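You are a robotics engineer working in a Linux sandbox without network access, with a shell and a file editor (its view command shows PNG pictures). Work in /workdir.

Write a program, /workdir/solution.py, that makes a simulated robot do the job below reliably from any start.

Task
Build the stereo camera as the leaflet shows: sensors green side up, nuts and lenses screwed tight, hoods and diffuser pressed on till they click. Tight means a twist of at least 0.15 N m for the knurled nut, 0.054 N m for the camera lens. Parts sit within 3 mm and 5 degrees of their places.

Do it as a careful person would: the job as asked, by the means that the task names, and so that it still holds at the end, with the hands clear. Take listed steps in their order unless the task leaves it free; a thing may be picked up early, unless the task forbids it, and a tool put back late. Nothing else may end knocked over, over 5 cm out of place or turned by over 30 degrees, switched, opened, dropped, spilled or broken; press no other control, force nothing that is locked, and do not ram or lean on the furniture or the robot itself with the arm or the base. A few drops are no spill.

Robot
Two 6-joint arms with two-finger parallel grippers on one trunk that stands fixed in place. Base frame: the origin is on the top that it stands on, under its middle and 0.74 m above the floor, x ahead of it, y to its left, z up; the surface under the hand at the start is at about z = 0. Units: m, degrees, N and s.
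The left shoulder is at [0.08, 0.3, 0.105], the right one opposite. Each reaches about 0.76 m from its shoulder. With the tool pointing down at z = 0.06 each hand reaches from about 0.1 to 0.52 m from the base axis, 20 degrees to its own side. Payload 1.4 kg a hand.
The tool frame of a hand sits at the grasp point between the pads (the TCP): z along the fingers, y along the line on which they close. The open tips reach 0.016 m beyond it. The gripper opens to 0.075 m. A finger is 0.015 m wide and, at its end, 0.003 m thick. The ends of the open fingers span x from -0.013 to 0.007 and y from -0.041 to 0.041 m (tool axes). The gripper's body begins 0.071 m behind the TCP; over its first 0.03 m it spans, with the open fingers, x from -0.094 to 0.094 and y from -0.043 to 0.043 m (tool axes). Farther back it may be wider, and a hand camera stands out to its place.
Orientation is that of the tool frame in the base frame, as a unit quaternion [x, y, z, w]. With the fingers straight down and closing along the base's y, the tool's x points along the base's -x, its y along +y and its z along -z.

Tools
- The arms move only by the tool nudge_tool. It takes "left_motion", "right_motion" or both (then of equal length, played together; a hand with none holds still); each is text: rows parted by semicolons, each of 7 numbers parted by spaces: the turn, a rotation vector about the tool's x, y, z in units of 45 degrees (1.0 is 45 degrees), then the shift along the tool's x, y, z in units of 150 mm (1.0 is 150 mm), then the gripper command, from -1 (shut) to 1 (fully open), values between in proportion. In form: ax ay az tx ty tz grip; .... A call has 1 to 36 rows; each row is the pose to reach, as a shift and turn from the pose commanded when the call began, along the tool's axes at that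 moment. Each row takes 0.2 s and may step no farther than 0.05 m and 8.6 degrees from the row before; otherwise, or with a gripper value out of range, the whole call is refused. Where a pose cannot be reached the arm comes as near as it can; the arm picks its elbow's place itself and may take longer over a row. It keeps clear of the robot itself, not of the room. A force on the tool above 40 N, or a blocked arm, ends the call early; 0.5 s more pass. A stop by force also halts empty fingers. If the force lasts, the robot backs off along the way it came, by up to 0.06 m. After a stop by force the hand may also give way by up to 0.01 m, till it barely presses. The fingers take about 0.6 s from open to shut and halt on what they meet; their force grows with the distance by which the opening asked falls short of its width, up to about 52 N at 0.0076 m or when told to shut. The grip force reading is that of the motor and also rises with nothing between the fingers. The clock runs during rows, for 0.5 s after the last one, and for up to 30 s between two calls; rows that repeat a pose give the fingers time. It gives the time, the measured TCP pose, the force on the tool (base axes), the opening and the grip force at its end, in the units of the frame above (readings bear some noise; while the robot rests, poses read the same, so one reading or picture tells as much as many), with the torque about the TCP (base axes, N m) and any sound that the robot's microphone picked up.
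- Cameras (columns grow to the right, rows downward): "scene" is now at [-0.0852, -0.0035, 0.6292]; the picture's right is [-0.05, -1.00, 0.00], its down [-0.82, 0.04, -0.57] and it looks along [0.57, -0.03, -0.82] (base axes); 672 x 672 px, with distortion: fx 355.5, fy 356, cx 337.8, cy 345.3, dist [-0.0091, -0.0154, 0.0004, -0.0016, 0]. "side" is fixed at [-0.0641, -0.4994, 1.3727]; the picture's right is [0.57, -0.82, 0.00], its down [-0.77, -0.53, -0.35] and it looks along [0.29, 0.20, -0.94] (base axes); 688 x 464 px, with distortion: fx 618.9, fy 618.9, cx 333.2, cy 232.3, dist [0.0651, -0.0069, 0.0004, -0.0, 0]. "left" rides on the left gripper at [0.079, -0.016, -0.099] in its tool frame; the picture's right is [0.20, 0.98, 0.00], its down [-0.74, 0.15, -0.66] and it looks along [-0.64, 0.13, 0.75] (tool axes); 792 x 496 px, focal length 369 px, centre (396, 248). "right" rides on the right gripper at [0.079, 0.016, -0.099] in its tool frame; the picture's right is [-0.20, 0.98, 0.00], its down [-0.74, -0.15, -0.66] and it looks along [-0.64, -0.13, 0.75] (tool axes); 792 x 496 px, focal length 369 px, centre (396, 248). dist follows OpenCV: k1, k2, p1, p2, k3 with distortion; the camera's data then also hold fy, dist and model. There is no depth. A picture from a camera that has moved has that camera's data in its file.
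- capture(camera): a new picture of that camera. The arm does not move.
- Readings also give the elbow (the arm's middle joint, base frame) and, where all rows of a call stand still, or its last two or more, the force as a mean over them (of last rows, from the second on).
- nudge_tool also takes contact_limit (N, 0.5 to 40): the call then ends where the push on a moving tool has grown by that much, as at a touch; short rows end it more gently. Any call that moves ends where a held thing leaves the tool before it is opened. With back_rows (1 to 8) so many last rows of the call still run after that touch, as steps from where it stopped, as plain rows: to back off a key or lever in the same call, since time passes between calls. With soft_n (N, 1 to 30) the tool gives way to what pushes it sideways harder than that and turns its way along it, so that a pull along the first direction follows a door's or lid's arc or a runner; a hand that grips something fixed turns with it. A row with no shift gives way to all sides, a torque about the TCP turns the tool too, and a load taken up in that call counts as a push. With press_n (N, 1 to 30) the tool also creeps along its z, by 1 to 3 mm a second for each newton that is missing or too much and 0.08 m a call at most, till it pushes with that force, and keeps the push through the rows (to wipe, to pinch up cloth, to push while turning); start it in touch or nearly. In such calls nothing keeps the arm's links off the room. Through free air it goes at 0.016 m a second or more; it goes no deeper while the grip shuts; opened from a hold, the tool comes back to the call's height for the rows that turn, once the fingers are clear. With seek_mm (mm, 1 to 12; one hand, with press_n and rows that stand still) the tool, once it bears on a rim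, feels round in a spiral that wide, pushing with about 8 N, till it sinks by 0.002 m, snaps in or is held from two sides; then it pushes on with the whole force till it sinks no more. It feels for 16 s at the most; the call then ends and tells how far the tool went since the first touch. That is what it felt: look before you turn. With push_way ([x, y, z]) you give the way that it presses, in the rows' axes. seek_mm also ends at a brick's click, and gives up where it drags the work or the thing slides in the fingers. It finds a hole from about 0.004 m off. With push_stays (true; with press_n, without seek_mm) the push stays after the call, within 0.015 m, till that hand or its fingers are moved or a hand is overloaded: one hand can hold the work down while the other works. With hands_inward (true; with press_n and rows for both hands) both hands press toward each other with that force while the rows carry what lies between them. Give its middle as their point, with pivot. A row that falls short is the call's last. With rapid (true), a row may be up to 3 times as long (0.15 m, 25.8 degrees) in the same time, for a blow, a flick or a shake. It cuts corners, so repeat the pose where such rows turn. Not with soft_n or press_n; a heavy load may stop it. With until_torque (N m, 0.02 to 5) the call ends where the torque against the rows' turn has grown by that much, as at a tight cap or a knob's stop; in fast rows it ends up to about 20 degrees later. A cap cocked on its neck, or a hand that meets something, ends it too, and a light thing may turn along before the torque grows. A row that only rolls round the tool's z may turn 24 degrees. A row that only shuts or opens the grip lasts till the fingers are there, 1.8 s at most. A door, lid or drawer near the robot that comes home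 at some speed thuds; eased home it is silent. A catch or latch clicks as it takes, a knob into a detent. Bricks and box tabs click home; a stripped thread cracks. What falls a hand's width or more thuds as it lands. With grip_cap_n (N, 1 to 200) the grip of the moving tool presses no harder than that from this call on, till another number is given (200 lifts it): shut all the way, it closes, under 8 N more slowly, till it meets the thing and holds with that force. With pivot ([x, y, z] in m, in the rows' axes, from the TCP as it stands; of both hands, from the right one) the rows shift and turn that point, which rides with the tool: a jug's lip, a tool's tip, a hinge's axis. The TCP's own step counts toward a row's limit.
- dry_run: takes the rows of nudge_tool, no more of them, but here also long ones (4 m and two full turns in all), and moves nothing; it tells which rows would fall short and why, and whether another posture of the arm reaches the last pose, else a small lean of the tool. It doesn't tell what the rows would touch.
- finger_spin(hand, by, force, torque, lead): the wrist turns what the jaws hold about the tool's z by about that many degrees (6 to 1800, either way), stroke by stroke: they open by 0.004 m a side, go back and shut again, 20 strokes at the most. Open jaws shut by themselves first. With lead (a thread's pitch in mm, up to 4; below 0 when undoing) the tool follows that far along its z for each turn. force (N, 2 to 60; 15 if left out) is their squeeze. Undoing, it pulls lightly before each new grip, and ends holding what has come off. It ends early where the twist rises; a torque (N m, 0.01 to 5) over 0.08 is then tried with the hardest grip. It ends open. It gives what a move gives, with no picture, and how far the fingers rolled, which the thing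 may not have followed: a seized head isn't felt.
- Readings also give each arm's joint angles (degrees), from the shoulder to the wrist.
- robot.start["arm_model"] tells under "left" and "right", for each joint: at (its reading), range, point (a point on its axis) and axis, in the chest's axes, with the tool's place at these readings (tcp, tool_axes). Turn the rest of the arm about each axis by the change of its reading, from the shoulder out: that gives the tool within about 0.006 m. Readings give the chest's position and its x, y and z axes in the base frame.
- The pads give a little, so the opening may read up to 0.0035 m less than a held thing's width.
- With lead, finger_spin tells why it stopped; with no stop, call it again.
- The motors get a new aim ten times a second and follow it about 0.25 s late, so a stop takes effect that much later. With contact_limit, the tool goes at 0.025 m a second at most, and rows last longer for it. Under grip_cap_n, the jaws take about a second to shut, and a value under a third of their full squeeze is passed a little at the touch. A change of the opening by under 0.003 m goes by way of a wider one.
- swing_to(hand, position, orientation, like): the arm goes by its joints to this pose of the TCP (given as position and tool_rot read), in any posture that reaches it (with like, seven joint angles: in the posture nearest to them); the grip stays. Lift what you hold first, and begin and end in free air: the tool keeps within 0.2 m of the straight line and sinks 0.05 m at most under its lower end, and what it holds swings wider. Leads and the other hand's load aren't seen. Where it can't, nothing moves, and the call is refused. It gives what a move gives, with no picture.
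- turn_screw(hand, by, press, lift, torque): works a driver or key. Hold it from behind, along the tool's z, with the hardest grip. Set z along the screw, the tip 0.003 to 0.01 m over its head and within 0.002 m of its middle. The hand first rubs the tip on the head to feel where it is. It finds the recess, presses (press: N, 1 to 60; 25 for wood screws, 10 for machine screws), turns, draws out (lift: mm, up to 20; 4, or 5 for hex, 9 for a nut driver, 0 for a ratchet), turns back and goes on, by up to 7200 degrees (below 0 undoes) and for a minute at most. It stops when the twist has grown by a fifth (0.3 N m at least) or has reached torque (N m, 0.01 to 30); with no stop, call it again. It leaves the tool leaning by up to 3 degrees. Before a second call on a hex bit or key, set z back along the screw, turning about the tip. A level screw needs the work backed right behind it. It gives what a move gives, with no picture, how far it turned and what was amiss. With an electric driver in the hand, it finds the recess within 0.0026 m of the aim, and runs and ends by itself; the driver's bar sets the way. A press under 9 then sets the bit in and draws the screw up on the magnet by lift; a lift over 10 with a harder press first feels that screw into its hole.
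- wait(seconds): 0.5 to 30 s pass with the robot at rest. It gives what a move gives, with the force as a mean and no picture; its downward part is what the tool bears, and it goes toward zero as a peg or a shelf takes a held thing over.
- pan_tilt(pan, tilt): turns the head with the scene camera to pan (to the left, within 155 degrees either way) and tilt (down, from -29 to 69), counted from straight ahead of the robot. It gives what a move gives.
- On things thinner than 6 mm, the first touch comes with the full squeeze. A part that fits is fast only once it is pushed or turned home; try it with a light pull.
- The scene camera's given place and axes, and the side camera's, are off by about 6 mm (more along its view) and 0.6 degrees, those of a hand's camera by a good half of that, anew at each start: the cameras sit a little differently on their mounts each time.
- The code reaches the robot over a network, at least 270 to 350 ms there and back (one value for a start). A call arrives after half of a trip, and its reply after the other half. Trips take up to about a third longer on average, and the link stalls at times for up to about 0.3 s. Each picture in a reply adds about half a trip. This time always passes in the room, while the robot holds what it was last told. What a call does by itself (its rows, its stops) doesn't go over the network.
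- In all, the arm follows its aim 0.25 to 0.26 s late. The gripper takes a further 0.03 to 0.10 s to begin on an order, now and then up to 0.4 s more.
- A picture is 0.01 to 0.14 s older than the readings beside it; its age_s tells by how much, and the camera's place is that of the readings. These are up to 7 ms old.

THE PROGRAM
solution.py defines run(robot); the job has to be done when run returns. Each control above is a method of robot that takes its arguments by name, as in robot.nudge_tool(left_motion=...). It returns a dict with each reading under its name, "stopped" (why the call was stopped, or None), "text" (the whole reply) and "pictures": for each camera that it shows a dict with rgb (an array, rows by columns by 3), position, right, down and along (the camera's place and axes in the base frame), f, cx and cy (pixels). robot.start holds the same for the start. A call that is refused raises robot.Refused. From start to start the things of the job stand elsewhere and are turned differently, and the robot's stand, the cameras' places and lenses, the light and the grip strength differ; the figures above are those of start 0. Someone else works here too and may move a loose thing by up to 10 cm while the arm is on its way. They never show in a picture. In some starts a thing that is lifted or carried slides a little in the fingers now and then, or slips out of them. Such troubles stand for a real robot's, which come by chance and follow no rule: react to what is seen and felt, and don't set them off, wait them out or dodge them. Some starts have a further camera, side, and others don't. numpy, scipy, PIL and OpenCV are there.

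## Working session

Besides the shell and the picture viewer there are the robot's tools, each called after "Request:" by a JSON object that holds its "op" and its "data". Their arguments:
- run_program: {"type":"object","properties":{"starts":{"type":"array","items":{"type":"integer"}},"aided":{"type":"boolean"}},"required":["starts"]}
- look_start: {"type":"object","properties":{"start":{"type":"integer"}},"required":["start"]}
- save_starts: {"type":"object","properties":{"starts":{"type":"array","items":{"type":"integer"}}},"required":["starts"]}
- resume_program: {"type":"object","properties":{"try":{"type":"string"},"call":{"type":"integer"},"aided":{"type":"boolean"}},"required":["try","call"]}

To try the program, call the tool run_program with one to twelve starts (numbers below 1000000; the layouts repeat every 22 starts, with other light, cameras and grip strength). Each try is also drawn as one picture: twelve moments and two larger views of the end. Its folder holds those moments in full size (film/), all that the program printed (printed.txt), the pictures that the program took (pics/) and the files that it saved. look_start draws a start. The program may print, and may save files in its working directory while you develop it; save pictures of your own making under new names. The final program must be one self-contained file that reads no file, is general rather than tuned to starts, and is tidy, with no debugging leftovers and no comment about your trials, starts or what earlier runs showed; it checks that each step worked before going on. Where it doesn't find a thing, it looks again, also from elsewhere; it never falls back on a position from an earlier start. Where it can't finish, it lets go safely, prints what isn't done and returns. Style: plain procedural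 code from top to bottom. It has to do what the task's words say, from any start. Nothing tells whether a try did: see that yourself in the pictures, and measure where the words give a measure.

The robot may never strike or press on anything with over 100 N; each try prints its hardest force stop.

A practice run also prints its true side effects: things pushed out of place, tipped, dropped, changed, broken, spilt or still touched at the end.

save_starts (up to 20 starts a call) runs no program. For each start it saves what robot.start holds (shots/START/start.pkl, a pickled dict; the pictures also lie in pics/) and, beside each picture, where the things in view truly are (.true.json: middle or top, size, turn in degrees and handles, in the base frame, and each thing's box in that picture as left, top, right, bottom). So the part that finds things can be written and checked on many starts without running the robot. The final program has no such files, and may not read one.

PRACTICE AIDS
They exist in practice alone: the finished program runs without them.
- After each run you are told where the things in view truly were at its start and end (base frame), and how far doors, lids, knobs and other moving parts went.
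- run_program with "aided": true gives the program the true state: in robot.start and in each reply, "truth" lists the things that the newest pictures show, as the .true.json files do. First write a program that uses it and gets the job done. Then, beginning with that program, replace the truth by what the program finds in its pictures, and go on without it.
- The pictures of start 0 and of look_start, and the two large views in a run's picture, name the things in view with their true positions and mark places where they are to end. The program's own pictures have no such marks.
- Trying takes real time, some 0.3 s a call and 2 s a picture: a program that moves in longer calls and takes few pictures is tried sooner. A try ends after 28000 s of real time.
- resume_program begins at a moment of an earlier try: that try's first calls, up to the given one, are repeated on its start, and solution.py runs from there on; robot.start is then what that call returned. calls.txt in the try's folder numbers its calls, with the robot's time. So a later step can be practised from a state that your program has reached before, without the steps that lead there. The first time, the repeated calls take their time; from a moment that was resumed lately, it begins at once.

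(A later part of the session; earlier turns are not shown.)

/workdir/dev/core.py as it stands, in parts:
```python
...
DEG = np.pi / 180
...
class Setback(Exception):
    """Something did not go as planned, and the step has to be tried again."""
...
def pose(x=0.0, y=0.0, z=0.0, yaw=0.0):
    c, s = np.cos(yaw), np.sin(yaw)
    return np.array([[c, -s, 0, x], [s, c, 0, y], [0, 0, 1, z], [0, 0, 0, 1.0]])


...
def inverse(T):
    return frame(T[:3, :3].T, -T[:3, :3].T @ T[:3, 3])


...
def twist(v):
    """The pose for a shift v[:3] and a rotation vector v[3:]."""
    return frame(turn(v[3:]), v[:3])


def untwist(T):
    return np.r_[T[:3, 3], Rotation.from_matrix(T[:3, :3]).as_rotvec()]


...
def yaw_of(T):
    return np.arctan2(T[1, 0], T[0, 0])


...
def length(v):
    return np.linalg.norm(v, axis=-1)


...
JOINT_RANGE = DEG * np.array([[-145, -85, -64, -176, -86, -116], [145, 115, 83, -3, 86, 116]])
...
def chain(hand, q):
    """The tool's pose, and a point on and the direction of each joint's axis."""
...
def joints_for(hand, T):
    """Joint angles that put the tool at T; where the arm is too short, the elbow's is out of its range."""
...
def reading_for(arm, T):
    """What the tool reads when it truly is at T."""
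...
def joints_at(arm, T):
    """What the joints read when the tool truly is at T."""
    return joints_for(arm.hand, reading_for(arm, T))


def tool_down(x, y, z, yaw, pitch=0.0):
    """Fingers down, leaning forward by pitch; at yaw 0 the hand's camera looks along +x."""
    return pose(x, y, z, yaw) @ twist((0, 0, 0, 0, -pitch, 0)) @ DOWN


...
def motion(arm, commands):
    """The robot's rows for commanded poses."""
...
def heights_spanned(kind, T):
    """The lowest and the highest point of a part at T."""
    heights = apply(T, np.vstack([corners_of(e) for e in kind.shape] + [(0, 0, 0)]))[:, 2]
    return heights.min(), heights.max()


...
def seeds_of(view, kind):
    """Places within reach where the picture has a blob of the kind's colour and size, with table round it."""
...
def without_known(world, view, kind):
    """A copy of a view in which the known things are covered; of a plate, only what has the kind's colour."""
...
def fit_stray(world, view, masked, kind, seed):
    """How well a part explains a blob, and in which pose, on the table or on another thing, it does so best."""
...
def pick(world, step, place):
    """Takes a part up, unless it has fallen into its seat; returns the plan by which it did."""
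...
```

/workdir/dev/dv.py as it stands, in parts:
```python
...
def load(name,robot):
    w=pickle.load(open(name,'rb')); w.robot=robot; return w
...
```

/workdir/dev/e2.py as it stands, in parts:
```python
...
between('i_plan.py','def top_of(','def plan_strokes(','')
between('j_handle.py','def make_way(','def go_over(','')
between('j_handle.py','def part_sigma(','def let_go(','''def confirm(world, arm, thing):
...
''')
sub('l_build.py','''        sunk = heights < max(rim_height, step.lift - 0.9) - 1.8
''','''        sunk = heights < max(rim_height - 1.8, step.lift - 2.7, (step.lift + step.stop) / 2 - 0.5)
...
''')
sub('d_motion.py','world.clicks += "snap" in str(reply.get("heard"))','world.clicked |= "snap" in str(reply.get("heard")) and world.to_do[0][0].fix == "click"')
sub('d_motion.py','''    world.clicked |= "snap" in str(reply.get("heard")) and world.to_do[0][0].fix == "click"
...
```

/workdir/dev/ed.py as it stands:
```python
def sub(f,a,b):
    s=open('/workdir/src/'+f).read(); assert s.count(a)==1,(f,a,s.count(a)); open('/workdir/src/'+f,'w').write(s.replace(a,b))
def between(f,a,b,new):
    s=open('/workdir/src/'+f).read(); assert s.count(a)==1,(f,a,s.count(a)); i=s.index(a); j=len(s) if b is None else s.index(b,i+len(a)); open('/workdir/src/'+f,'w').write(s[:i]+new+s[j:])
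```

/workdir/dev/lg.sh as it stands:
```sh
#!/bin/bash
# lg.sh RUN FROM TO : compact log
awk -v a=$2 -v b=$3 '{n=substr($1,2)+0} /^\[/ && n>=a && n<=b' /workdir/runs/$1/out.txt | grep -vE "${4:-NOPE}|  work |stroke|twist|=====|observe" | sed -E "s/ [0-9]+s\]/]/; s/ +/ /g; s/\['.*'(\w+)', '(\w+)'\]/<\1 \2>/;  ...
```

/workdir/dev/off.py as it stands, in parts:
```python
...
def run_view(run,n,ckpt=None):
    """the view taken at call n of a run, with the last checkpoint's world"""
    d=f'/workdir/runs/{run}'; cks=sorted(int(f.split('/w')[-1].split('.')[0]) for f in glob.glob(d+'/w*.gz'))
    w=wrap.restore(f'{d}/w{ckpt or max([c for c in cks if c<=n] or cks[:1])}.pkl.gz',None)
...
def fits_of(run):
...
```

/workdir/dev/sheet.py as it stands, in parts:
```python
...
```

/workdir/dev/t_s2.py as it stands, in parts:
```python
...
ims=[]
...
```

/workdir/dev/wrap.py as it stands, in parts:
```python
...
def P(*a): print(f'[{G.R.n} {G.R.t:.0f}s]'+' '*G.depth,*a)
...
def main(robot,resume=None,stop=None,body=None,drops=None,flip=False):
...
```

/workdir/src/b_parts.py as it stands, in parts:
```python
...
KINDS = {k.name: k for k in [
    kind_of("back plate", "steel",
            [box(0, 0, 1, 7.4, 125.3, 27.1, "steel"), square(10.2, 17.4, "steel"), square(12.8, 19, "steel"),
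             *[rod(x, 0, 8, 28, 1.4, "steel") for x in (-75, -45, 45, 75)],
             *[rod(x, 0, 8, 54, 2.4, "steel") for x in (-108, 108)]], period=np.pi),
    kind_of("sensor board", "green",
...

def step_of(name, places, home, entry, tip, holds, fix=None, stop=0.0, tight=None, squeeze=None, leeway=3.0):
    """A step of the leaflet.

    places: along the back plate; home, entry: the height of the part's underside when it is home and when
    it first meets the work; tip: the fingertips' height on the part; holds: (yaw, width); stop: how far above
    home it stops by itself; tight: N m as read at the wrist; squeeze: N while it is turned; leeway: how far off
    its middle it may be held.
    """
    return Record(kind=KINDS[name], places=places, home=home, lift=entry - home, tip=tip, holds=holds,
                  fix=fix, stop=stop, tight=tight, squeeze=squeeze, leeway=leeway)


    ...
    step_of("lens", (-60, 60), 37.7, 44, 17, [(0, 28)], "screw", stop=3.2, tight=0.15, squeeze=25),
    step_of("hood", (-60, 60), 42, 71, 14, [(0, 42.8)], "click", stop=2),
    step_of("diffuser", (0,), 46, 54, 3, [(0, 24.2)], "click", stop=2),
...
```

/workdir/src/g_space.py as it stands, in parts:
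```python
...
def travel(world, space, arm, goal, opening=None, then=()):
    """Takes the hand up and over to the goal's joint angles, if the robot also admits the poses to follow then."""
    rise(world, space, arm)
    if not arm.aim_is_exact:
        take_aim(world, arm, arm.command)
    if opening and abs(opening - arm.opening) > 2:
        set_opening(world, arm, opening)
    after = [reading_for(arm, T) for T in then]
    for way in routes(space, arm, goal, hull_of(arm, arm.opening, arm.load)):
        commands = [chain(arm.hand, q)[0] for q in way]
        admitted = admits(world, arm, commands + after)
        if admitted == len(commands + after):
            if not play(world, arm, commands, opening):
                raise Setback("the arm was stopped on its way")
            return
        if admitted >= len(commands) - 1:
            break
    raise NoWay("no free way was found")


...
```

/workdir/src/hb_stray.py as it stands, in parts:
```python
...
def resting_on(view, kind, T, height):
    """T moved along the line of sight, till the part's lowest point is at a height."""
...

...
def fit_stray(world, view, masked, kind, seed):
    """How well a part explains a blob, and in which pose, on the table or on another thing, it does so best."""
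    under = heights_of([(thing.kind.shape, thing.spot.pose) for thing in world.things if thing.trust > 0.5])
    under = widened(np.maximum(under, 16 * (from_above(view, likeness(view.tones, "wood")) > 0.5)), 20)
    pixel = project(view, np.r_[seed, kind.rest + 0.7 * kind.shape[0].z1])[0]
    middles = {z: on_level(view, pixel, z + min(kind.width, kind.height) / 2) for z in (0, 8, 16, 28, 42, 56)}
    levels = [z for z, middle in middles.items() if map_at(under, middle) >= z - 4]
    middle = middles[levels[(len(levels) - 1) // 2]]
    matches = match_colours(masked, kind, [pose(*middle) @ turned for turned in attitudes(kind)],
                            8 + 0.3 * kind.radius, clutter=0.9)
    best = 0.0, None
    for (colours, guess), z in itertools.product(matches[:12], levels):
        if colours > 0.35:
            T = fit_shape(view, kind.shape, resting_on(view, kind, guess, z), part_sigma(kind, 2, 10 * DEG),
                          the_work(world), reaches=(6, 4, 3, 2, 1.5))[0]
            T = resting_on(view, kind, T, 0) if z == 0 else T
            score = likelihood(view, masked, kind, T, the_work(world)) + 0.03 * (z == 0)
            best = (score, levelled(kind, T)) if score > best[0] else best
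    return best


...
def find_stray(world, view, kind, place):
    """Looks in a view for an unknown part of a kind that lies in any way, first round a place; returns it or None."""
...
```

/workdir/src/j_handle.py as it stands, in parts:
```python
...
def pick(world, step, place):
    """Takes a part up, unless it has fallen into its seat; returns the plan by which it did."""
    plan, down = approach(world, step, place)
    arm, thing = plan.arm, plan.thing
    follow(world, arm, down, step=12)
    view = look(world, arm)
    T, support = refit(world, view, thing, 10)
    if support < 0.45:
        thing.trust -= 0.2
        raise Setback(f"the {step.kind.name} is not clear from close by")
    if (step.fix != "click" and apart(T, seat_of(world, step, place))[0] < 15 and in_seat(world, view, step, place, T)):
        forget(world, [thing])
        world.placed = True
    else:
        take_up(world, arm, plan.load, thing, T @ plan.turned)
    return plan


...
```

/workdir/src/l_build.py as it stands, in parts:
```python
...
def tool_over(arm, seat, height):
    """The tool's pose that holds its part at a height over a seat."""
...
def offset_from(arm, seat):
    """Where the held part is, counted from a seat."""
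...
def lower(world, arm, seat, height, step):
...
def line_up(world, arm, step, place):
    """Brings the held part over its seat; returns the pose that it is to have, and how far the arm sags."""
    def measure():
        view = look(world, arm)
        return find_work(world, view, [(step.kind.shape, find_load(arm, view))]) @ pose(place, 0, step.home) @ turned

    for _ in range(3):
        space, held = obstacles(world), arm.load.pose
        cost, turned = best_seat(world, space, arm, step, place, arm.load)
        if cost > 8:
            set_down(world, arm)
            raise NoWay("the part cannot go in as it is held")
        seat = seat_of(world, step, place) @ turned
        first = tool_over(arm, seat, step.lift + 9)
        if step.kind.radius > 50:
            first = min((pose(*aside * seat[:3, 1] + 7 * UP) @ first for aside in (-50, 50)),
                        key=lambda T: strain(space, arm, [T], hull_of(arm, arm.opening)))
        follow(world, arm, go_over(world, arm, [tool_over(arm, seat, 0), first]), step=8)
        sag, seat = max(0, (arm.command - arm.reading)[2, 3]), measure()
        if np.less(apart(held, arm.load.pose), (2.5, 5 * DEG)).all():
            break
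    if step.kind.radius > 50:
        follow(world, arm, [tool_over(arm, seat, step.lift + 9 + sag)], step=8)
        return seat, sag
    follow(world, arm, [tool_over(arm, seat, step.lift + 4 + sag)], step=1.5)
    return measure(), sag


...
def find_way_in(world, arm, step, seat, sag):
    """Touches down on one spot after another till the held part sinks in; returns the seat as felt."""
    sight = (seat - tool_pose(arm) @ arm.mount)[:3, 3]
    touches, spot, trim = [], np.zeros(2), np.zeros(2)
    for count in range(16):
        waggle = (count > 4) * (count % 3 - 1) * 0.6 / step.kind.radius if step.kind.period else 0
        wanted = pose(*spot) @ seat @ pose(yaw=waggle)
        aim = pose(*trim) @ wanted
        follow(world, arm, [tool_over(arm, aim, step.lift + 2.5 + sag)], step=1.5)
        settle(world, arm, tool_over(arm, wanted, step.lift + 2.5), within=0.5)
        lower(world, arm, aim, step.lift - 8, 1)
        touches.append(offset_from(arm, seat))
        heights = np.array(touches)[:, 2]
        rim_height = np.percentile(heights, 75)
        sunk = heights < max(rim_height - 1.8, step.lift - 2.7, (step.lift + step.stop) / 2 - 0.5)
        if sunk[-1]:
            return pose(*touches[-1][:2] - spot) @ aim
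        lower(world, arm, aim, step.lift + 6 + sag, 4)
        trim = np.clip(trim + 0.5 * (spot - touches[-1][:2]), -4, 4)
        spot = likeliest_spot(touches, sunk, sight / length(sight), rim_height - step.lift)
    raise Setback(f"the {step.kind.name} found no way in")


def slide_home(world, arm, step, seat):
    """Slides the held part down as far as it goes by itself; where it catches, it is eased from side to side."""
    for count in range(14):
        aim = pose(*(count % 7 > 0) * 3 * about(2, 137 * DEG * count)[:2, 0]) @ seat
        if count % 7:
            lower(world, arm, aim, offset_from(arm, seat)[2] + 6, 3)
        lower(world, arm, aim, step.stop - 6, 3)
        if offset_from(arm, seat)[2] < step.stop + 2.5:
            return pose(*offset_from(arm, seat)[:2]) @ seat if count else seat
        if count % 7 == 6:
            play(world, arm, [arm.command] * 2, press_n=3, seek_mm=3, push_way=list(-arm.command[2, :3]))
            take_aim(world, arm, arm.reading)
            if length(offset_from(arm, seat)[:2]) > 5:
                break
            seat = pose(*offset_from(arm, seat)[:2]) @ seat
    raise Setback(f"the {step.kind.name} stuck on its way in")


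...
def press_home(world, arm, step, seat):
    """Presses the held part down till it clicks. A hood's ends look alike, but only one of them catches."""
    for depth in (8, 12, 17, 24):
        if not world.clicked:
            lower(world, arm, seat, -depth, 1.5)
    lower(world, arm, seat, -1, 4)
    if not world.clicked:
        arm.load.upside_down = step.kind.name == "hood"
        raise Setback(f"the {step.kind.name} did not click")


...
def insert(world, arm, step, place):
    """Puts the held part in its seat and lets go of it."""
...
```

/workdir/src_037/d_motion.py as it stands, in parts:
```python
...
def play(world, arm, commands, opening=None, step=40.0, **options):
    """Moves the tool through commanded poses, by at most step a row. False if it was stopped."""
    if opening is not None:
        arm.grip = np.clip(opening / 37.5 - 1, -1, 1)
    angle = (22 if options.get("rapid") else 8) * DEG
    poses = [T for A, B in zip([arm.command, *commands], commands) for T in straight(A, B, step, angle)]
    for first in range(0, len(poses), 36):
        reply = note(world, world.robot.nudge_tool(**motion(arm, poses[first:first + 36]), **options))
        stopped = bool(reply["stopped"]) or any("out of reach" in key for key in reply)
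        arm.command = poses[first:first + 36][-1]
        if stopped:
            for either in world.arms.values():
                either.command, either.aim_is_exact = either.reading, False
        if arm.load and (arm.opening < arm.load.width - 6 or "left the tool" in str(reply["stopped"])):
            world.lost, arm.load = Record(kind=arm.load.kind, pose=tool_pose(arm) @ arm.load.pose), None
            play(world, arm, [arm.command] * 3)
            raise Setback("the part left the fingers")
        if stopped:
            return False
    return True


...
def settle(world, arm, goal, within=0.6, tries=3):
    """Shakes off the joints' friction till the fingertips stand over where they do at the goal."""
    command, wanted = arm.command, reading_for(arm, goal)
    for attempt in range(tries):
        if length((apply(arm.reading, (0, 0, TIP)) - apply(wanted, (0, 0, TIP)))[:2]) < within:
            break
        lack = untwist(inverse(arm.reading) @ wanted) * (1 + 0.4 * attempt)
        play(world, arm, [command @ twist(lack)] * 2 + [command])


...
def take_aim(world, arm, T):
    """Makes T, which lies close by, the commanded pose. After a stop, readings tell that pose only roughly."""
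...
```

```bash
cd /workdir/dev; cat > t_r.py <<'E'
from off import *
run='039_start121'
w,v=run_view(run,287,299); a=w.arms['left']
print('ckpt err',(a.error[:10]/DEG).round(1),a.error[10:13].round(1))
print('cmd',(joints_for('left',a.command)/DEG).round(1),'read',(joints_for('left',a.reading)/DEG).round(1),a.joints)
y=yaw_of(v.tool@DOWN)
for z in (27.5,50,70,85):
    T=tool_down(500.4,464.6,z,y); print(z,(joints_at(a,T)/DEG).round(1), reading_for(a,T)[:3,3].round(1))
print((v.shot.q/DEG).round(1))
print(w.robot, JOINT_RANGE/DEG)
s=pickle.load(open('/workdir/shots/0/start.pkl','rb'))
for j in s['arm_model']['left']['joints']: print(j['at'],j['range'])
E
python t_r.py; grep -n "calibrated\|surveyed" ../runs/039_start121/out.txt | cut -c1-200; grep -h "out of reach" ../runs/03[2-9]*/out.txt | cut -c1-190 | head -20
```

```text
ckpt err [ 0.   0.  -1.1  5.6  1.4 -2.3 -0.   0.2  0.2  1.1] [18.5  4.7 -7.7]
cmd [ 25.2  50.5 -36.6 -18.6  -1.4  59.5] read [ 25.2  48.  -34.6 -10.4  -2.   59.5] [-25.2, 48.1, 0.0, 55.2, 79.8, 88.0, 59.6]
27.5 [ 25.4  50.3 -35.4 -19.6  -1.4  59.9] [505.4 465.2  28.2]
50 [ 25.4  50.7 -41.2 -14.2  -1.4  59.9] [505.7 465.3  50.7]
70 [ 25.4  51.8 -47.8  -8.7  -1.4  59.9] [506.  465.4  70.7]
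85 [ 25.1  65.  -76.2  11.3  -0.   58.1] [500.4 464.6  85. ]
[ 25.2  51.  -47.  -10.8  -1.5  60.2]
<off.FileBot object at 0x7f29d0165400> [[-145.  -85.  -64. -176.  -86. -116.]
 [ 145.  115.   83.   -3.   86.  116.]]
8:[51 103s] calibrated left (0.1 -0.4 -0.8 5.7 1.1 -2.3 -0.0 0.1 0.5 0.7) (19.7 5.2 -7.6) mount (1.1 -1.2 1.7) misfit (0.4 1.2 3.9)
14:[70 143s] calibrated right (0.3 0.2 0.8 -1.7 -0.8 -0.9 0.1 -0.1 0.1 0.7) (-5.4 5.6 2.6) mount (0.6 -1.0 -0.7) misfit (0.5 1.3 3.9)
16:[76 151s] surveyed 18 of 16 nut87:11 nut86:8 diff84@426,111 hood79@445,18 boar70:9 hood73:11 filt81:11 lens78:6 proj73:13 hold66:14 lens86:5 hold85:10 spac88:6 spac84:8 plat88:9 plat86:7 boar68:10 
[238 426s] SETBACK the light filter or its place is out of reach ['run', 'build_in', 'pick', 'approach', 'plan_pick']
Setback: the light filter or its place is out of reach
[246 442s] SETBACK the light filter or its place is out of reach ['run', 'build_in', 'pick', 'approach', 'plan_pick']
Setback: the light filter or its place is out of reach
[252 458s] SETBACK the light filter or its place is out of reach ['run', 'build_in', 'pick', 'approach', 'plan_pick']
Setback: the light filter or its place is out of reach
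[258 472s] SETBACK the light filter or its place is out of reach ['run', 'build_in', 'pick', 'approach', 'plan_pick']
Setback: the light filter or its place is out of reach
[264 487s] SETBACK the light filter or its place is out of reach ['run', 'build_in', 'pick', 'approach', 'plan_pick']
Setback: the light filter or its place is out of reach
[270 503s] SETBACK the light filter or its place is out of reach ['run', 'build_in', 'pick', 'approach', 'plan_pick']
Setback: the light filter or its place is out of reach
[276 518s] SETBACK the light filter or its place is out of reach ['run', 'build_in', 'pick', 'approach', 'plan_pick']
Setback: the light filter or its place is out of reach
[200 375s] SETBACK the sensor board or its place is out of reach ['run', 'build_in', 'pick', 'approach', 'plan_pick']
Setback: the sensor board or its place is out of reach
[208 389s] SETBACK the sensor board or its place is out of reach ['run', 'build_in', 'pick', 'approach', 'plan_pick']
Setback: the sensor board or its place is out of reach
[214 404s] SETBACK the sensor board or its place is out of reach ['run', 'build_in', 'pick', 'approach', 'plan_pick']
Setback: the sensor board or its place is out of reachTraceback (most recent call last):
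  File "/workdir/dev/t_r.py", line 12, in <module>
    for j in s['arm_model']['left']['joints']: print(j['at'],j['range'])
             ~~~~~~~~~~~~~~~~~~~~~~^^^^^^^^^^
KeyError: 'joints'
```

```bash
cd /workdir; dev/lg.sh 039_start129 108 120 'NOPE' 250 | head -12; echo ...; dev/lg.sh 039_start129 1060 1150 'NOPE' 120 | head -50
```

```text
[110] plan right pitch -12 q6 -43 w36 cost 3.7 True (83.8 -165.6 15.6) trust 0.77
[116] !! nudge_tool None {'right hand out of reach, approached as far as the arm can': "row 2 (row 2: the arm would meet the robot's body; short by 0.003 m and 0 degrees)"}
[116] SETBACK the arm was stopped on its way <take_up follow>
...
[1062] lower 0 (-1.8 0.5 10.4 0.6 -0.3 0.2) aim (-2.3 -1.2)
[1068] lower 0 (-1.1 0.5 10.4 0.8 -0.5 -0.1) aim (-1.5 -1.4)
[1074] lower 0 (-1.8 0.2 10.4 0.5 -0.3 -0.1) aim (-2.1 -2.2)
[1080] lower 0 (-3.3 -0.1 10.3 0.8 -0.9 0.1) aim (-4.3 -1.2)
[1086] lower 0 (-0.8 -0.5 10.3 1 -0.6 0.1) aim (-1 -1.8)
[1092] lower 0 (-2.6 0.4 10.3 0.5 -0.6 0) aim (-4.1 -0.4)
[1098] lower 0 (-2.8 0.3 10.6 0.5 -0.8 0.1) aim (-4.7 -0)
[1104] lower 0 (-3.6 1.4 10.2 0.6 -0.7 0) aim (-5.3 0.3)
[1110] lower 0 (-0.9 1.2 10.3 0.6 -0.3 0.2) aim (-1.5 -0.6)
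[1116] lower 0 (-0.8 0.1 10 0.8 -0.4 0.1) aim (-0.9 -1.3)
[1122] lower 0 (-0.5 -0 10.4 0.7 -0.5 0.2) aim (-0.1 -1.4)
[1128] lower 0 (-1.2 -0.9 10.4 0.7 -0.6 -0.1) aim (-2 -2.4)
[1129] SETBACK the diffuser found no way in <insert find_way_in>
[1134] load (0.9 -0 -1.1 0.6 1.4 0) su 0.89
[1136] lined (0.7 1.4 11.9 -0.2 0.4 -0.2) sag 0
[1141] !! nudge_tool None {'heard': 'snap'}
[1141] lower 0 (0.5 1.3 2.8 -0.2 -0.2 -0.2) aim (0 0)
[1142] lower -4 (0.8 1.5 2.4 -0.4 -0.2 -0.1) aim (0.5 1.3)
[1143] lower -1 (0.9 1.6 2.6 -0.5 -0.3 -0.1) aim (0.5 1.3)
[1146] seen z 0.71 su 0.91
[1150] end cpu98
```

```bash
cd /workdir; dev/lg.sh 039_start114 76 175 'NOPE' 110 | head -60; echo ...; dev/lg.sh 039_start117 385 450 'NOPE' 110 | head -45
```

```text
[76] room wall 45 637 leaflet (576 -1.5) 48
[76] surveyed 20 of 16 nut86:2 boar76:0 boar75:3 diff87@553,-65 proj84:4 hold89:1 lens63:5 spac83:1 filt76:1 h
[76] plan right pitch 0 q6 -7 w36 cost 1 True (115.4 -49.1 17) trust 0.76
[80] plan right pitch 0 q6 -7 w36 cost 0.2 True (115.4 -49.1 17) trust 0.82
[83] MOVED sensor board (50 -61 4) tilt 0 from (115 -49 4)
[84] SETBACK the sensor board is not clear from close by <build_in pick>
[93] gone sensor board (115.4 -49.1 0) tilt 0 0.62
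[93] round nut86:2 boar75:3 diff87@553,-66 proj84:4 hold89:1 lens63:5 spac83:1 filt76:1 hold84:2 filt76:2 nut6
[93] plan left pitch 12 q6 25 w36 cost 1.6 True (333.2 140.6 17.7) trust 0.75
[97] plan left pitch 12 q6 25 w36 cost 1.1 True (333.5 140.1 17.7) trust 0.75
[109] picked open 35.2 su 0.76 (0.2 0.2 -1.4 -0.2 -0.8 0.2)
[111] MOVED sensor board (333 -83 51) tilt 1 from (115 -49 4)
[115] lined (-0.1 1.5 21.6 -0.3 0.3 0.1) sag 0
[118] lower 12 (0.3 -0 17.1 0.1 -0.1 -0.1) aim (0 0)
[119] lower -6 (0.4 0.1 16 -0.3 -1.2 -0.1) aim (0.4 0.1)
[121] lower -6 (-2.5 0.2 15.9 -0.2 -1.2 -0.1) aim (-2.6 0.2)
[123] lower -6 (2.3 -2.1 16.1 -0.3 -1.2 -0.2) aim (2.5 -2.1)
[125] lower -6 (0.3 1.7 16.2 -0.2 -1.2 -0.1) aim (0.4 3.1)
[127] lower -6 (-1.6 -1.7 16.1 -0.2 -1.2 -0.2) aim (-1.6 -2.2)
[129] lower -6 (2.9 -0.4 15.9 -0.1 -1 -0) aim (3.4 0.3)
[131] lower -6 (-2.6 1.4 16 -0.1 -1 -0) aim (-1.9 1.9)
[133] felt (-2.5 1.1 17.4 -0.4 -2.6 -1.1)
[134] lower -6 (-2.8 0.6 16 -0 -1.4 -0.8) aim (-2.4 1.2)
[136] lower -6 (-1.5 2.6 15.9 -0.1 -0.9 -0.3) aim (-0.7 3.7)
[138] lower -6 (-5.7 1.1 15.9 -0.1 -0.8 -0.1) aim (-5.3 0.5)
[140] lower -6 (0.1 -0.6 15.9 -0.2 -1.2 -0.1) aim (0.2 -0.3)
[142] lower -6 (-3.9 2.8 16 -0.2 -1.2 0.1) aim (-3.3 4)
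[144] lower -6 (-4 -1 15.7 -0.1 -1.2 -0.2) aim (-3.7 -1.5)
[146] lower -6 (0.4 0.8 16.2 -0.2 -1 -0.1) aim (0.4 2.2)
[148] felt (-0.5 -1.8 17.2 -0 -2.6 -0.7)
[148] SETBACK the sensor board stuck on its way in <insert slide_home>
[148] set down
[151] MOVED sensor board (179 -10 25) tilt 1 from (115 -49 4)
[158] MOVED sensor board (179 -11 4) tilt 0 from (179 -10 25)
[164] round nut86:2 diff87@553,-66 proj84:3 hold89:1 lens63:4 spac83:1 filt76:1 hold84:2 filt76:1 nut64:4 plat
[164] plan right pitch 0 q6 51 w36 cost 1.3 True (179.4 -10 17) trust 1.00
[167] plan right pitch 0 q6 51 w36 cost 0.3 True (179.2 -10.2 17) trust 1.00
...
[389] lower 38 (0.6 0.1 49.5 1 0.5 -0.2) aim (1.1 0.2)
[395] lower 38 (0.1 -0.3 35.2 -0.1 0.1 -0.1) aim (-0.4 -0.2)
[396] MOVED brass spacer (333 -123 23) tilt 1 from (362 -95 57)
[396] lower -6 (-0.6 -0 3.3 0.4 0.4 -0.1) aim (0.6 -0.2)
[397] lower 9.3 (-0.6 -0.2 4.1 0.4 0.5 -0.1) aim (2.3 -2.7)
[398] lower -6 (-1.8 -0.1 3.2 0.4 1.4 -0.1) aim (2.3 -2.7)
[399] lower 9.1 (-0.7 0.2 9.5 -0.4 0.8 0) aim (1.1 2.7)
[400] lower -6 (-1.3 0.3 3.4 -0.3 0.9 0.1) aim (1.1 2.7)
[401] lower 9.4 (-1.9 -1 4.7 -0 0.5 -0.1) aim (-1.7 -2)
[402] lower -6 (-2.8 -0.9 3.1 0.4 0.7 -0.1) aim (-1.7 -2)
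[403] lower 9 (-0.1 -0.1 10.1 0.4 0.7 -0.1) aim (3.6 -0.5)
[404] lower -6 (-0 0.4 3.4 0.7 0.8 -0) aim (3.6 -0.5)
[405] lower 9.4 (-2.3 -0.3 9.2 -0.1 0.6 0.2) aim (-1.4 2)
[406] lower -6 (-2.4 0.1 3.2 -0.1 0.8 0.2) aim (-1.4 2)
[407] lower 9.2 (-2.9 -1.5 5.1 0.1 0.6 -0) aim (0.6 -3.2)
[408] lower -6 (-1.8 -0.6 3.2 0.7 1.2 -0.2) aim (0.6 -3.2)
[410] felt (-2.8 -0.2 4.2 1.9 1.8 -1.3)
[411] lower -6 (-3.4 -0.6 2.9 0.4 1.1 -0.2) aim (-2.8 -0.2)
[412] lower 8.8 (-3.7 -0.8 8.2 -0.1 -0.1 -0.1) aim (-5.8 -0.3)
[413] lower -6 (-3.7 -0.4 2.9 0.1 0.4 -0.1) aim (-5.8 -0.3)
[414] lower 8.8 (-2.9 -1.3 4.7 -0 0.3 0) aim (-0.6 -2.1)
[415] lower -6 (-2.2 -0.8 3.3 0.4 0.7 -0.2) aim (-0.6 -2.1)
[416] lower 9.3 (-2.9 -0.3 9.4 -0.6 0.3 -0.1) aim (-3.2 2.8)
[417] lower -6 (-3.1 -0.2 3 -0.4 0.3 -0) aim (-3.2 2.8)
[418] lower 9 (-3.7 -1.3 5.1 -0.1 0.2 -0.2) aim (-4.6 -2.6)
[419] lower -6 (-3.5 -1 3.2 0.1 1 -0.4) aim (-4.6 -2.6)
[420] lower 9.2 (-1.3 -0.4 10.3 -0 0.5 -0.1) aim (0.1 0.4)
[421] lower -6 (-1.9 0 3.3 0.1 0.7 0.1) aim (0.1 0.4)
[422] lower 9.2 (-3.9 -0.6 8 -0.3 0.2 -0) aim (-5.4 1.4)
[423] lower -6 (-3.8 -0.4 3.2 -0.2 0.2 -0) aim (-5.4 1.4)
[425] felt (-3.6 0.1 3.9 0.7 1.4 -1)
[425] SETBACK the spacer stuck on its way in <insert slide_home>
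[432] lined (-0.1 1.5 52.6 0.1 -1.5 -0.1) sag 3.9
[434] lower 38 (0 0.4 38.1 0 -0.5 0.1) aim (0 0)
[435] lower -6 (-0.4 -0.4 2.2 -0.1 0.3 0) aim (0.4 0)
[436] held True (-0.6 -0.2 2.7) along -2.8 across 0.2
[439] seen z 1.75 su 0.97
[439] plan right pitch 0 q6 51 w55.6 cost 1.2 True (238.7 -190.3 26.5) trust 0.85
[445] plan right pitch 0 q6 51 w55.6 cost 0.3 True (238.6 -190.2 26.5) trust 0.85
```

```bash
cd /workdir; cp -r src src_039; cat > /tmp/e1.py <<'E'
import sys; sys.path.insert(0,'/workdir/dev')
from ed import *
# hood: the rim that matters is the collar on the front plate
sub('b_parts.py','''def step_of(name, places, home, entry, tip, holds, fix=None, stop=0.0, tight=None, squeeze=None, leeway=3.0):
    """A step of the leaflet.

    places: along the back plate; home, entry: the height of the part's underside when it is home and when
    it first meets the work; tip: the fingertips' height on the part; holds: (yaw, width); stop: how far above
    home it stops by itself; tight: N m as read at the wrist; squeeze: N while it is turned; leeway: how far off
    its middle it may be held.
    """
    return Record(kind=KINDS[name], places=places, home=home, lift=entry - home, tip=tip, holds=holds,
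                  fix=fix, stop=stop, tight=tight, squeeze=squeeze, leeway=leeway)
''','''def step_of(name, places, home, entry, tip, holds, fix=None, stop=0.0, rim=None, tight=None, squeeze=None, leeway=3.0):
    """A step of the leaflet.

    places: along the back plate; home, entry: the height of the part's underside when it is home and when
    it first meets the work; tip: the fingertips' height on the part; holds: (yaw, width); stop: how far above
    home it stops by itself; rim: how far above home its fit begins, if not at the entry; tight: N m as read at
    the wrist; squeeze: N while it is turned; leeway: how far off its middle it may be held.
    """
    return Record(kind=KINDS[name], places=places, home=home, lift=entry - home, rim=rim or entry - home, tip=tip,
                  holds=holds, fix=fix, stop=stop, tight=tight, squeeze=squeeze, leeway=leeway)
''')
sub('b_parts.py','[(0, 42.8)], "click", stop=2)','[(0, 42.8)], "click", stop=2, rim=4)')
sub('l_build.py','tool_over(arm, seat, step.lift + 4 + sag)','tool_over(arm, seat, step.rim + 4 + sag)')
sub('l_build.py','''        follow(world, arm, [tool_over(arm, aim, step.lift + 2.5 + sag)], step=1.5)
        settle(world, arm, tool_over(arm, wanted, step.lift + 2.5), within=0.5)
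        lower(world, arm, aim, step.lift - 8, 1)
''','''        follow(world, arm, [tool_over(arm, aim, step.rim + 2.5 + sag)], step=1.5)
        settle(world, arm, tool_over(arm, wanted, step.rim + 2.5), within=0.5)
        lower(world, arm, aim, step.rim - 8, 1)
''')
sub('l_build.py','''        sunk = heights < max(rim_height - 1.8, step.lift - 2.7, (step.lift + step.stop) / 2 - 0.5)
        if sunk[-1]:
            return pose(*touches[-1][:2] - spot) @ aim
        lower(world, arm, aim, step.lift + 6 + sag, 4)
''','''        sunk = heights < max(rim_height - 1.8, step.rim - 2.7, (step.rim + step.stop) / 2 - 0.5)
        if sunk[-1] or world.clicked:
            return pose(*touches[-1][:2] - spot, np.clip(heights.max() - step.rim, 0, 3)) @ aim
        lower(world, arm, aim, step.rim + 6 + sag, 4)
''')
sub('l_build.py','rim_height - step.lift)','rim_height - step.rim)')
sub('l_build.py','if offset_from(arm, seat)[2] < step.stop + 2.5:','if offset_from(arm, seat)[2] < step.stop + 2.5 or world.clicked:')
sub('l_build.py','''            lower(world, arm, seat, -depth, 1.5)
    lower(world, arm, seat, -1, 4)
    if not world.clicked:
        arm.load.upside_down = step.kind.name == "hood"
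''','''            lower(world, arm, seat, -depth, 1.5)
    is_down = offset_from(arm, seat)[2] < 1.8
    lower(world, arm, seat, -1, 4)
    if not world.clicked:
        arm.load.upside_down = is_down and step.kind.name == "hood"
''')
# strays: allow for the view's error in height
sub('hb_stray.py','T = resting_on(view, kind, T, 0) if z == 0 else T','T = resting_on(view, kind, T, np.clip(heights_spanned(kind, T)[0], -5, 5)) if z == 0 else T')
sub('j_handle.py','''        thing.trust -= 0.2
        raise''','''        thing.trust -= 0.2
        if thing.trust < 0.6:
            find_stray(world, view, step.kind, T[:3, 3])
        raise''')
# falling short
sub('d_motion.py','''        stopped = bool(reply["stopped"]) or any("out of reach" in key for key in reply)
        arm.command = poses[first:first + 36][-1]
        if stopped:
            for either in world.arms.values():
                either.command, either.aim_is_exact = either.reading, False
''','''        arm.command, fell_short = poses[first:first + 36][-1], any("out of reach" in key for key in reply)
        if reply["stopped"]:
            for either in world.arms.values():
                either.command, either.aim_is_exact = either.reading, False
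        elif fell_short:
            take_aim(world, arm, arm.reading)
''')
sub('d_motion.py','''        if stopped:
            return False
    return True


def follow(world, arm, poses, **options):
    """Moves the tool through true poses."""
    if not play(world, arm, [reading_for(arm, T) for T in poses], **options):
        raise Setback("the arm was stopped on its way")
''','''        if reply["stopped"] or fell_short:
            return False
    return True


def play_through(world, arm, commands, **options):
    if not play(world, arm, commands, **options):
        raise Setback("the arm was stopped on its way")


def follow(world, arm, poses, **options):
    """Moves the tool through true poses."""
    play_through(world, arm, [reading_for(arm, T) for T in poses], **options)
''')
sub('d_motion.py','''        lack = untwist(inverse(arm.reading) @ wanted) * (1 + 0.4 * attempt)
        play(world, arm, [command @ twist(lack)] * 2 + [command])
''','''        lack = (joints_for(arm.hand, wanted) - joints_for(arm.hand, arm.reading)) * (1 + 0.4 * attempt)
        beyond = chain(arm.hand, np.clip(joints_for(arm.hand, command) + lack, *JOINT_RANGE))[0]
        play_through(world, arm, [beyond, beyond, command])
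''')
sub('g_space.py','''            if not play(world, arm, commands, opening):
                raise Setback("the arm was stopped on its way")
            return
''','''            return play_through(world, arm, commands)
''')
E
python /tmp/e1.py; python dev/build.py; cd dev; python t_s2.py 039_start130 hood 862 940 943 975 979 1010
```

```text
862 [(np.float64(0.99), [152.0, -651.0, 27.0], 91, 'col', 0.94, 'edg', np.float64(0.99))]
940 [(np.float64(1.01), [187.0, -640.0, 26.0], 89, 'col', 0.97, 'edg', np.float64(0.99))]
943 [(np.float64(1.02), [188.0, -641.0, 26.0], 89, 'col', 0.97, 'edg', np.float64(1.0))]
975 [(np.float64(1.02), [187.0, -641.0, 26.0], 89, 'col', 0.97, 'edg', np.float64(1.0))]
979 [(np.float64(1.0), [186.0, -640.0, 26.0], 89, 'col', 0.95, 'edg', np.float64(1.0))]
1010 [([220.0, -858.0], None), (np.float64(1.01), [186.0, -641.0, 25.0], 90, 'col', 0.98, 'edg', np.float64(0.98))]
```

```bash
cd /workdir; python - <<'E'
import sys; sys.path.insert(0,'/workdir/dev')
from ed import *
sub('g_space.py','            return play_through(world, arm, commands)\n','            play_through(world, arm, commands, opening=opening)\n            return\n')
E
python dev/build.py; grep -c '!! nudge_tool None {.*out of reach' runs/03[6-9]*/out.txt | grep -v ':0'; cd dev; cat > t_fp.py <<'E'
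from off import *
import core
n=0
for run in sys.argv[1:]:
    d=f'/workdir/runs/{run}'; cks=sorted(int(f.split('/w')[-1].split('.')[0]) for f in glob.glob(d+'/w*.gz'))
    caps=[json.loads(l) for l in open(d+'/caps.txt')]
    for c in cks:
        cap=[x for x in caps if x[0]>c and x[1]!='scene']
        if not cap: continue
        w,v=run_view(run,cap[0][0],c)
        if any(a.load for a in w.arms.values()) or w.placed: continue
        k=w.to_do[0][0].kind; m=without_known(w,v,k); n+=1
        for s in seeds_of(m,k)[:5]:
            if length(np.r_[s,0]-v.pose[:3,3])>450: continue
            sc,T=fit_stray(w,v,m,k,s)
            if sc>.48: print(run,cap[0][0],k.name,f'{sc:.2f}',T[:3,3].round(),round(np.arccos(min(1,T[2,2]))/DEG),f'low {heights_spanned(k,T)[0]:.1f}')
print(n)
E
(timeout 550 python t_fp.py 039_start11{2,3,4,7,8} > /tmp/fp1.txt 2>&1 &); timeout 550 python t_fp.py 039_start1{20,21,29,33} > /tmp/fp2.txt 2>&1; sleep 20; cat /tmp/fp1.txt /tmp/fp2.txt
```

```text
runs/039_start112/out.txt:3
runs/039_start121/out.txt:8
runs/039_start129/out.txt:1
039_start112 250 lens holder 0.51 [318. 249.   5.] 29 low -4.4
039_start112 370 spacer 0.60 [451. 593.  31.] 169 low 0.8
039_start112 370 spacer 0.89 [455. 594.  -1.] 0 low -1.3
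039_start112 370 spacer 0.89 [455. 594.  -1.] 0 low -1.3
039_start112 370 spacer 0.89 [455. 594.  -1.] 0 low -1.4
039_start112 370 spacer 0.89 [455. 594.  -1.] 0 low -1.4
039_start112 370 spacer 0.56 [575. 682.   7.] 44 low 1.7
039_start112 370 spacer 0.48 [588. 686.   2.] 44 low -3.4
039_start112 370 spacer 0.48 [587. 661.  34.] 134 low 8.0
039_start112 899 hood 0.56 [ 617. -222.   24.] 104 low -5.3
039_start112 934 diffuser 0.62 [305. 144.  11.] 69 low -0.2
039_start112 934 diffuser 0.72 [331. 148.  61.] 141 low 43.6
039_start113 252 lens holder 0.49 [449. 152.  16.] 93 low -1.5
039_start113 252 lens holder 1.04 [413. 229.   0.] 0 low 0.5
039_start113 742 lens 0.54 [ 564. -243.   30.] 148 low -4.8
039_start113 742 lens 0.49 [ 720. -196.   11.] 65 low 1.0
039_start113 909 diffuser 0.59 [324. 128.  17.] 38 low 9.8
039_start114 485 spacer 0.57 [240. -62.  17.] 103 low 2.5
039_start114 485 spacer 0.57 [240. -62.  17.] 103 low 2.3
039_start114 485 spacer 0.57 [233. -60.  23.] 102 low 9.7
039_start114 485 spacer 0.57 [232. -59.  24.] 103 low 10.3
039_start114 485 spacer 0.57 [240. -62.  17.] 103 low 2.4
039_start114 1086 diffuser 0.55 [ 479. -171.   11.] 72 low -0.6
039_start114 1086 diffuser 0.52 [651. -75.  14.] 138 low -2.9
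039_start117 890 hood 0.63 [ 564. -613.   12.] 29 low 1.5
039_start118 155 light filter 0.50 [448.  33.  32.] 34 low 19.9
039_start118 155 light filter 0.49 [376.  28.  36.] 39 low 28.8
039_start118 184 light filter 0.58 [329.  40.  40.] 37 low 27.3
039_start118 184 light filter 0.49 [239.  39.  29.] 35 low 16.3
039_start118 245 lens holder 0.62 [372. 224.   1.] 0 low 0.8
039_start118 344 spacer 0.54 [255. -35.  15.] 46 low 9.6
039_start118 344 spacer 0.59 [278. -31.   7.] 41 low 1.8
039_start118 344 spacer 0.59 [279. -30.   7.] 41 low 1.4
039_start118 1018 diffuser 0.52 [498. -14.  17.] 51 low 7.6
90
039_start120 105 sensor board 0.87 [ 298. -291.    6.] 19 low -0.2
039_start120 304 lens holder 0.49 [ 223. -100.   17.] 123 low -5.0
039_start120 413 spacer 0.49 [660. 207.  26.] 132 low 1.0
039_start120 413 spacer 0.49 [667. 209.  24.] 132 low -1.3
039_start120 907 hood 0.79 [ 470. -630.    3.] 0 low 3.1
039_start120 942 diffuser 0.67 [ 291. -362.   35.] 135 low 18.3
039_start121 317 projector 0.84 [478. 455.   5.] 0 low 5.0
039_start121 317 projector 0.84 [478. 455.   5.] 0 low 5.0
039_start121 317 projector 0.84 [478. 455.   5.] 0 low 5.0
039_start121 317 projector 0.84 [478. 455.   5.] 0 low 5.0
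039_start121 317 projector 0.84 [478. 455.   5.] 0 low 5.0
039_start121 317 projector 0.84 [478. 455.   5.] 0 low 5.0
039_start133 392 nut 0.61 [292. -51.  18.] 117 low 0.4
039_start133 512 nut 0.55 [305. 263.   8.] 39 low 4.6
79
```

```bash
cd /workdir; dev/lg.sh 039_start112 335 400 'lower' 220 | head -20; dev/lg.sh 039_start116 1060 1143 'lower' 120 | head -20
```

```text
[335] held True (-0.2 0.5 -0.6) along 0.8 across 0.1
[338] seen z -0.42 su 0.96
[338] plan left pitch 0 q6 -107 w16 cost 2.6 True (475.7 601.3 27.5) trust 0.85
[341] plan left pitch 0 q6 -107 w16 cost 1.8 True (476.1 601.7 27.5) trust 0.85
[347] !! nudge_tool None {'left hand out of reach, approached as far as the arm can': 'row 1 (row 1: joint 4 at its end (1 is at the shoulder); short by 0.021 m and 7 degrees)'}
[348] !! nudge_tool None {'left hand out of reach, approached as far as the arm can': 'row 1 (row 1: joint 4 at its end (1 is at the shoulder); short by 0.014 m and 5 degrees)'}
[349] !! nudge_tool None {'left hand out of reach, approached as far as the arm can': 'row 1 (row 1: joint 4 at its end (1 is at the shoulder); short by 0.01 m and 5 degrees)'}
[350] MOVED brass spacer (465 586 15) tilt 0 from (483 593 15)
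[357] SETBACK the fingers did not shut on the spacer as they should <pick take_up>
[359] MOVED brass spacer (459 588 15) tilt 0 from (465 586 15)
[367] round nut88:9 diff84@332,92 lens76:7 hood88@122,-23 nut81:10 hood69:8 spac85:11 hood33@590,-219 plat82:7 plat88:6 diff45@540,535 lens71:9 spac36:30
[367] plan left pitch 18 q6 -21 w16 cost 2.8 True (473.4 600.9 28.3) trust 0.85
[370] gone spacer (476.3 601.7 0) tilt 0 0.85
[370] holds False 0.17 (476.3 601.7 0) tilt 0
[370] plan left pitch 12 q6 6 w16 cost 5.3 True (452.4 593.1 28.2) trust 0.88
[374] plan left pitch 12 q6 6 w16 cost 1.9 True (452.3 593.1 28.2) trust 0.88
[386] picked open 14.8 su 0.98 (0.3 0.1 3.1 0.1 0.1 -0)
[388] MOVED brass spacer (349 147 85) tilt 0 from (465 163 15)
[392] lined (0.1 1.1 52.3 -0.4 -0.1 0.1) sag 1.1
[396] MOVED brass spacer (347 145 23) tilt 0 from (349 147 85)
[1071] picked open 41.3 su 0.92 (-1.4 0 -0.7 -0.1 0.1 0.1)
[1077] lined (-0 -0.4 32.6 0 0.5 0.2) sag 1.9
[1083] !! nudge_tool None {'heard': 'snap'}
[1087] seen z 0.71 su 0.99
[1087] plan right pitch 18 q6 7 w24.2 cost 2.1 True (556.1 -179.2 19.3) trust 0.89
[1092] holds True 0.74 (558.5 -176.8 0.8) tilt 0
[1092] plan right pitch 18 q6 7 w24.2 cost 2 True (555.5 -177.7 20.2) trust 0.89
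[1096] SETBACK the diffuser is not clear from close by <build_in pick>
[1105] round diff69@559,-178 plat92:3 diff47@500,75 filt42@478,67
[1105] plan right pitch 18 q6 -37 w24.2 cost 2.5 True (555.8 -176.3 20.2) trust 0.69
[1108] plan right pitch 18 q6 -37 w24.2 cost 2.1 True (556.6 -175.7 20.2) trust 0.75
[1120] picked open 22.7 su 0.93 (0 -0 -4.1 -0.5 -0.3 -0.1)
[1124] load (-1.3 0.2 1.6 -0.1 -1.2 0) su 0.87
[1126] lined (-0.7 0.3 15 -0.3 -0.8 -0) sag 0.9
[1134] !! nudge_tool None {'heard': 'snap'}
[1139] seen z 1.11 su 0.99
[1143] end cpu117
```

```bash
cd /workdir/dev; cat > t_r.py <<'E'
from off import *
run='039_start112'
w,v=run_view(run,346,357); a=w.arms['left']
print('ckpt err',(a.error[:10]/DEG).round(1),a.error[10:13].round(1))
print('cmd',(joints_for('left',a.command)/DEG).round(1),'read',(joints_for('left',a.reading)/DEG).round(1),a.joints)
y=yaw_of(v.tool@DOWN)
for z in (27.5,40,52.5,58,65):
    T=tool_down(476.1,601.7,z,y); print(z,(joints_at(a,T)/DEG).round(1), reading_for(a,T)[:3,3].round(1))
print((v.shot.q/DEG).round(1), v.tool[:3,3].round(1))
for f in fits_of(run):
    if 340<=f['n']<=357: print(f['n'],f['caller'],f['T'][:3,3].round(1),round(f['su'],2))
E
python t_r.py; sed -n '340,352p' ../runs/039_start112/calls.txt | tr '\n' ';'; python - <<'E'
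import pickle
s=pickle.load(open('/workdir/shots/0/start.pkl','rb'))
m=s['arm_model']['left']
print(m if not isinstance(m,dict) else {k:(v if not isinstance(v,list) or len(str(v))<80 else [(j.get('at'),j.get('range')) if isinstance(j,dict) else j for j in v]) for k,v in m.items()})
E
```

```text
ckpt err [ 0.2 -0.1  0.3  3.4  0.9  1.2  0.   0.   0.1  0.4] [13.   4.  -6.1]
cmd [  31.2   55.5  -45.5  -13.4   -0.2 -106.9] read [  31.4   54.4  -43.5   -9.5    0.  -107. ] [-31.4, 54.5, 0.0, 46.4, 80.7, 90.0, -107.1]
27.5 [  31.2   55.3  -45.2  -13.5   -0.2 -106.7] [479.3 603.1  32.3]
40 [  31.2   55.8  -49.1  -10.2   -0.2 -106.7] [479.3 603.   44.8]
52.5 [  31.2   56.8  -53.8   -6.4   -0.2 -106.7] [479.4 602.8  57.3]
58 [  31.2   68.1  -76.2    8.1   -0.  -105.3] [476.1 601.7  58. ]
65 [  31.2   67.4  -76.2    8.9   -0.  -105.3] [476.1 601.7  65. ]
[  31.    55.9  -53.8   -7.5   -0.1 -106.5] [481.2 602.9  60.2]
341 detect [476.4 602.5  -0.5] 0.79
341 detect [476.4 602.4  -0.5] 0.79
341 detect [479.1 597.9  -0.1] 0.41
341 detect [479.1 597.9  -0.1] 0.41
341 detect [476.4 602.5  -0.5] 0.8
341 detect [476.4 602.5  -0.5] 0.8
341 detect [476.4 602.5  -0.5] 0.8
341 detect [476.4 602.5  -0.5] 0.8
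341 detect [479.1 597.9  -0.1] 0.41
341 detect [476.4 602.4  -0.5] 0.79
341 detect [476.4 602.5  -0.5] 0.8
341 detect [476.4 602.5  -0.5] 0.8
341 detect [476.4 602.5  -0.5] 0.8
341 detect [476.4 602.5  -0.5] 0.8
341 detect [476.4 602.5  -0.5] 0.8
341 detect [476.4 602.5  -0.5] 0.8
341 detect [476.4 602.5  -0.5] 0.8
341 detect [476.4 602.5  -0.5] 0.8
341 detect [476.4 602.5  -0.5] 0.8
341 detect [476.4 602.5  -0.5] 0.8
341 detect [476.4 602.5  -0.5] 0.82
341 detect [476.4 602.4  -0.5] 0.79
341 detect [476.4 602.5  -0.5] 0.8
341 detect [476.4 602.5  -0.5] 0.8
341 detect [476.4 602.5  -0.5] 0.8
341 detect [476.4 602.5  -0.5] 0.8
341 detect [476.4 602.5  -0.5] 0.8
341 detect [476.4 602.5  -0.5] 0.8
341 detect [476.4 602.5  -0.5] 0.8
341 detect [476.4 602.5  -0.5] 0.8
341 detect [476.4 602.5  -0.5] 0.8
341 detect [476.5 602.5  -0.5] 0.8
341 detect [476.4 602.5  -0.5] 0.8
341 detect [476.4 602.4  -0.5] 0.79
341 detect [516.7 686.2  -0. ] 0.44
341 detect [516.7 686.2  -0. ] 0.44
341 detect [516.7 686.2  -0. ] 0.44
341 detect [516.7 686.2  -0. ] 0.44
341 detect [516.7 686.2  -0. ] 0.44
341 detect [516.7 686.2  -0. ] 0.44
341 detect [516.7 686.2  -0. ] 0.44
341 detect [516.7 686.2  -0. ] 0.44
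341 detect [516.8 686.1  -0. ] 0.46
341 detect [516.7 686.2  -0. ] 0.44
341 detect [516.7 686.2  -0. ] 0.44
341 detect [516.7 686.2  -0. ] 0.44
341 detect [516.7 686.2  -0. ] 0.44
341 detect [516.7 686.2  -0. ] 0.44
341 detect [516.7 686.2  -0. ] 0.44
341 detect [516.7 686.2  -0. ] 0.44
341 detect [516.7 686.2  -0. ] 0.44
341 fitted [339.1 258.2   0.3] 0.84
345 refit [476.7 601.8  -0.4] 0.87
340 548.4 s nudge_tool;341 548.7 s capture;342 550.0 s dry_run;343 551.2 s nudge_tool;344 552.6 s nudge_tool;345 553.0 s capture;346 554.3 s nudge_tool;347 555.4 s nudge_tool;348 556.4 s nudge_tool;349 557.4 s nudge_tool;350 559.0 s nudge_tool;351 560.5 s nudge_tool;352 561.9 s nudge_tool;{'at': [0.51, 4.14, 0.0, 101.8, 74.03, 89.82, 0.51], 'range': [[-148.0, 173.0], [-88.0, 118.0], [0.0, 0.0], [2.0, 175.0], [-88.0, 88.0], [2.0, 178.0], [-118.0, 118.0]], 'point': [[0.06, 0.3, -0.0409], [0.08, 0.2998, 0.0], [0.08, 0.2998, 0.0], [0.0991, 0.2996, 0.2633], [0.3511, 0.2974, 0.2538], [0.3906, 0.2971, 0.1798], [0.3512, 0.2973, 0.1445]], 'axis': [[0.0, 0.0, -1.0], [0.0089, 1.0, 0.0], [0.0, 0.0, 0.0], [0.0089, 1.0, 0.0], [0.0089, 1.0, 0.0], [1.0, -0.0089, 0.0005], [-0.0005, 0.0032, 1.0]], 'slides': [False, False, False, False, False, False, False], 'tcp': [0.3072, 0.2969, 0.0134], 'tool_axes': [[-1.0, 0.0, -0.0005], [0.0, 1.0, -0.0032], [0.0005, -0.0032, -1.0]]}
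```

```bash
cd /workdir; ls runs/039_start112/*.gz | xargs -n1 basename | tr '\n' ' '; cat > solution.py <<'E'
import sys,os
sys.path.insert(0,'/workdir/dev')
import wrap as W, core, numpy as np
from core import *
def run(robot):
    old=core.settle
    def settle(world,arm,goal,**k):
        J=lambda T:(joints_for(arm.hand,T)/DEG).round(1)
        wanted=reading_for(arm,goal); lack=untwist(inverse(arm.reading)@wanted)
        W.P('settle cmd',J(arm.command),'wanted',J(wanted),'read',J(arm.reading),arm.joints,'over',J(arm.command@twist(lack)))
        for share in (0,.3,.6,1):
            W.P('  share',share,world.robot.r.dry_run(**motion(arm,[arm.command@twist(lack*share)]))['text'][:200].replace('\n',' '))
        old(world,arm,goal,**k)
        W.P('  after',J(arm.reading))
    core.settle=settle
    W.main(robot,resume='/workdir/runs/039_start112/w338.pkl.gz',body=lambda w: core.pick(w,*w.to_do[0]))
E
```

```text
w112.pkl.gz w145.pkl.gz w176.pkl.gz w210.pkl.gz w247.pkl.gz w278.pkl.gz w308.pkl.gz w338.pkl.gz w357.pkl.gz w367.pkl.gz w400.pkl.gz w431.pkl.gz w460.pkl.gz w547.pkl.gz w600.pkl.gz w687.pkl.gz w721.pkl.gz w773.pkl.gz w802.pkl.gz w81.pkl.gz w862.pkl.gz w895.pkl.gz w929.pkl.gz 
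```

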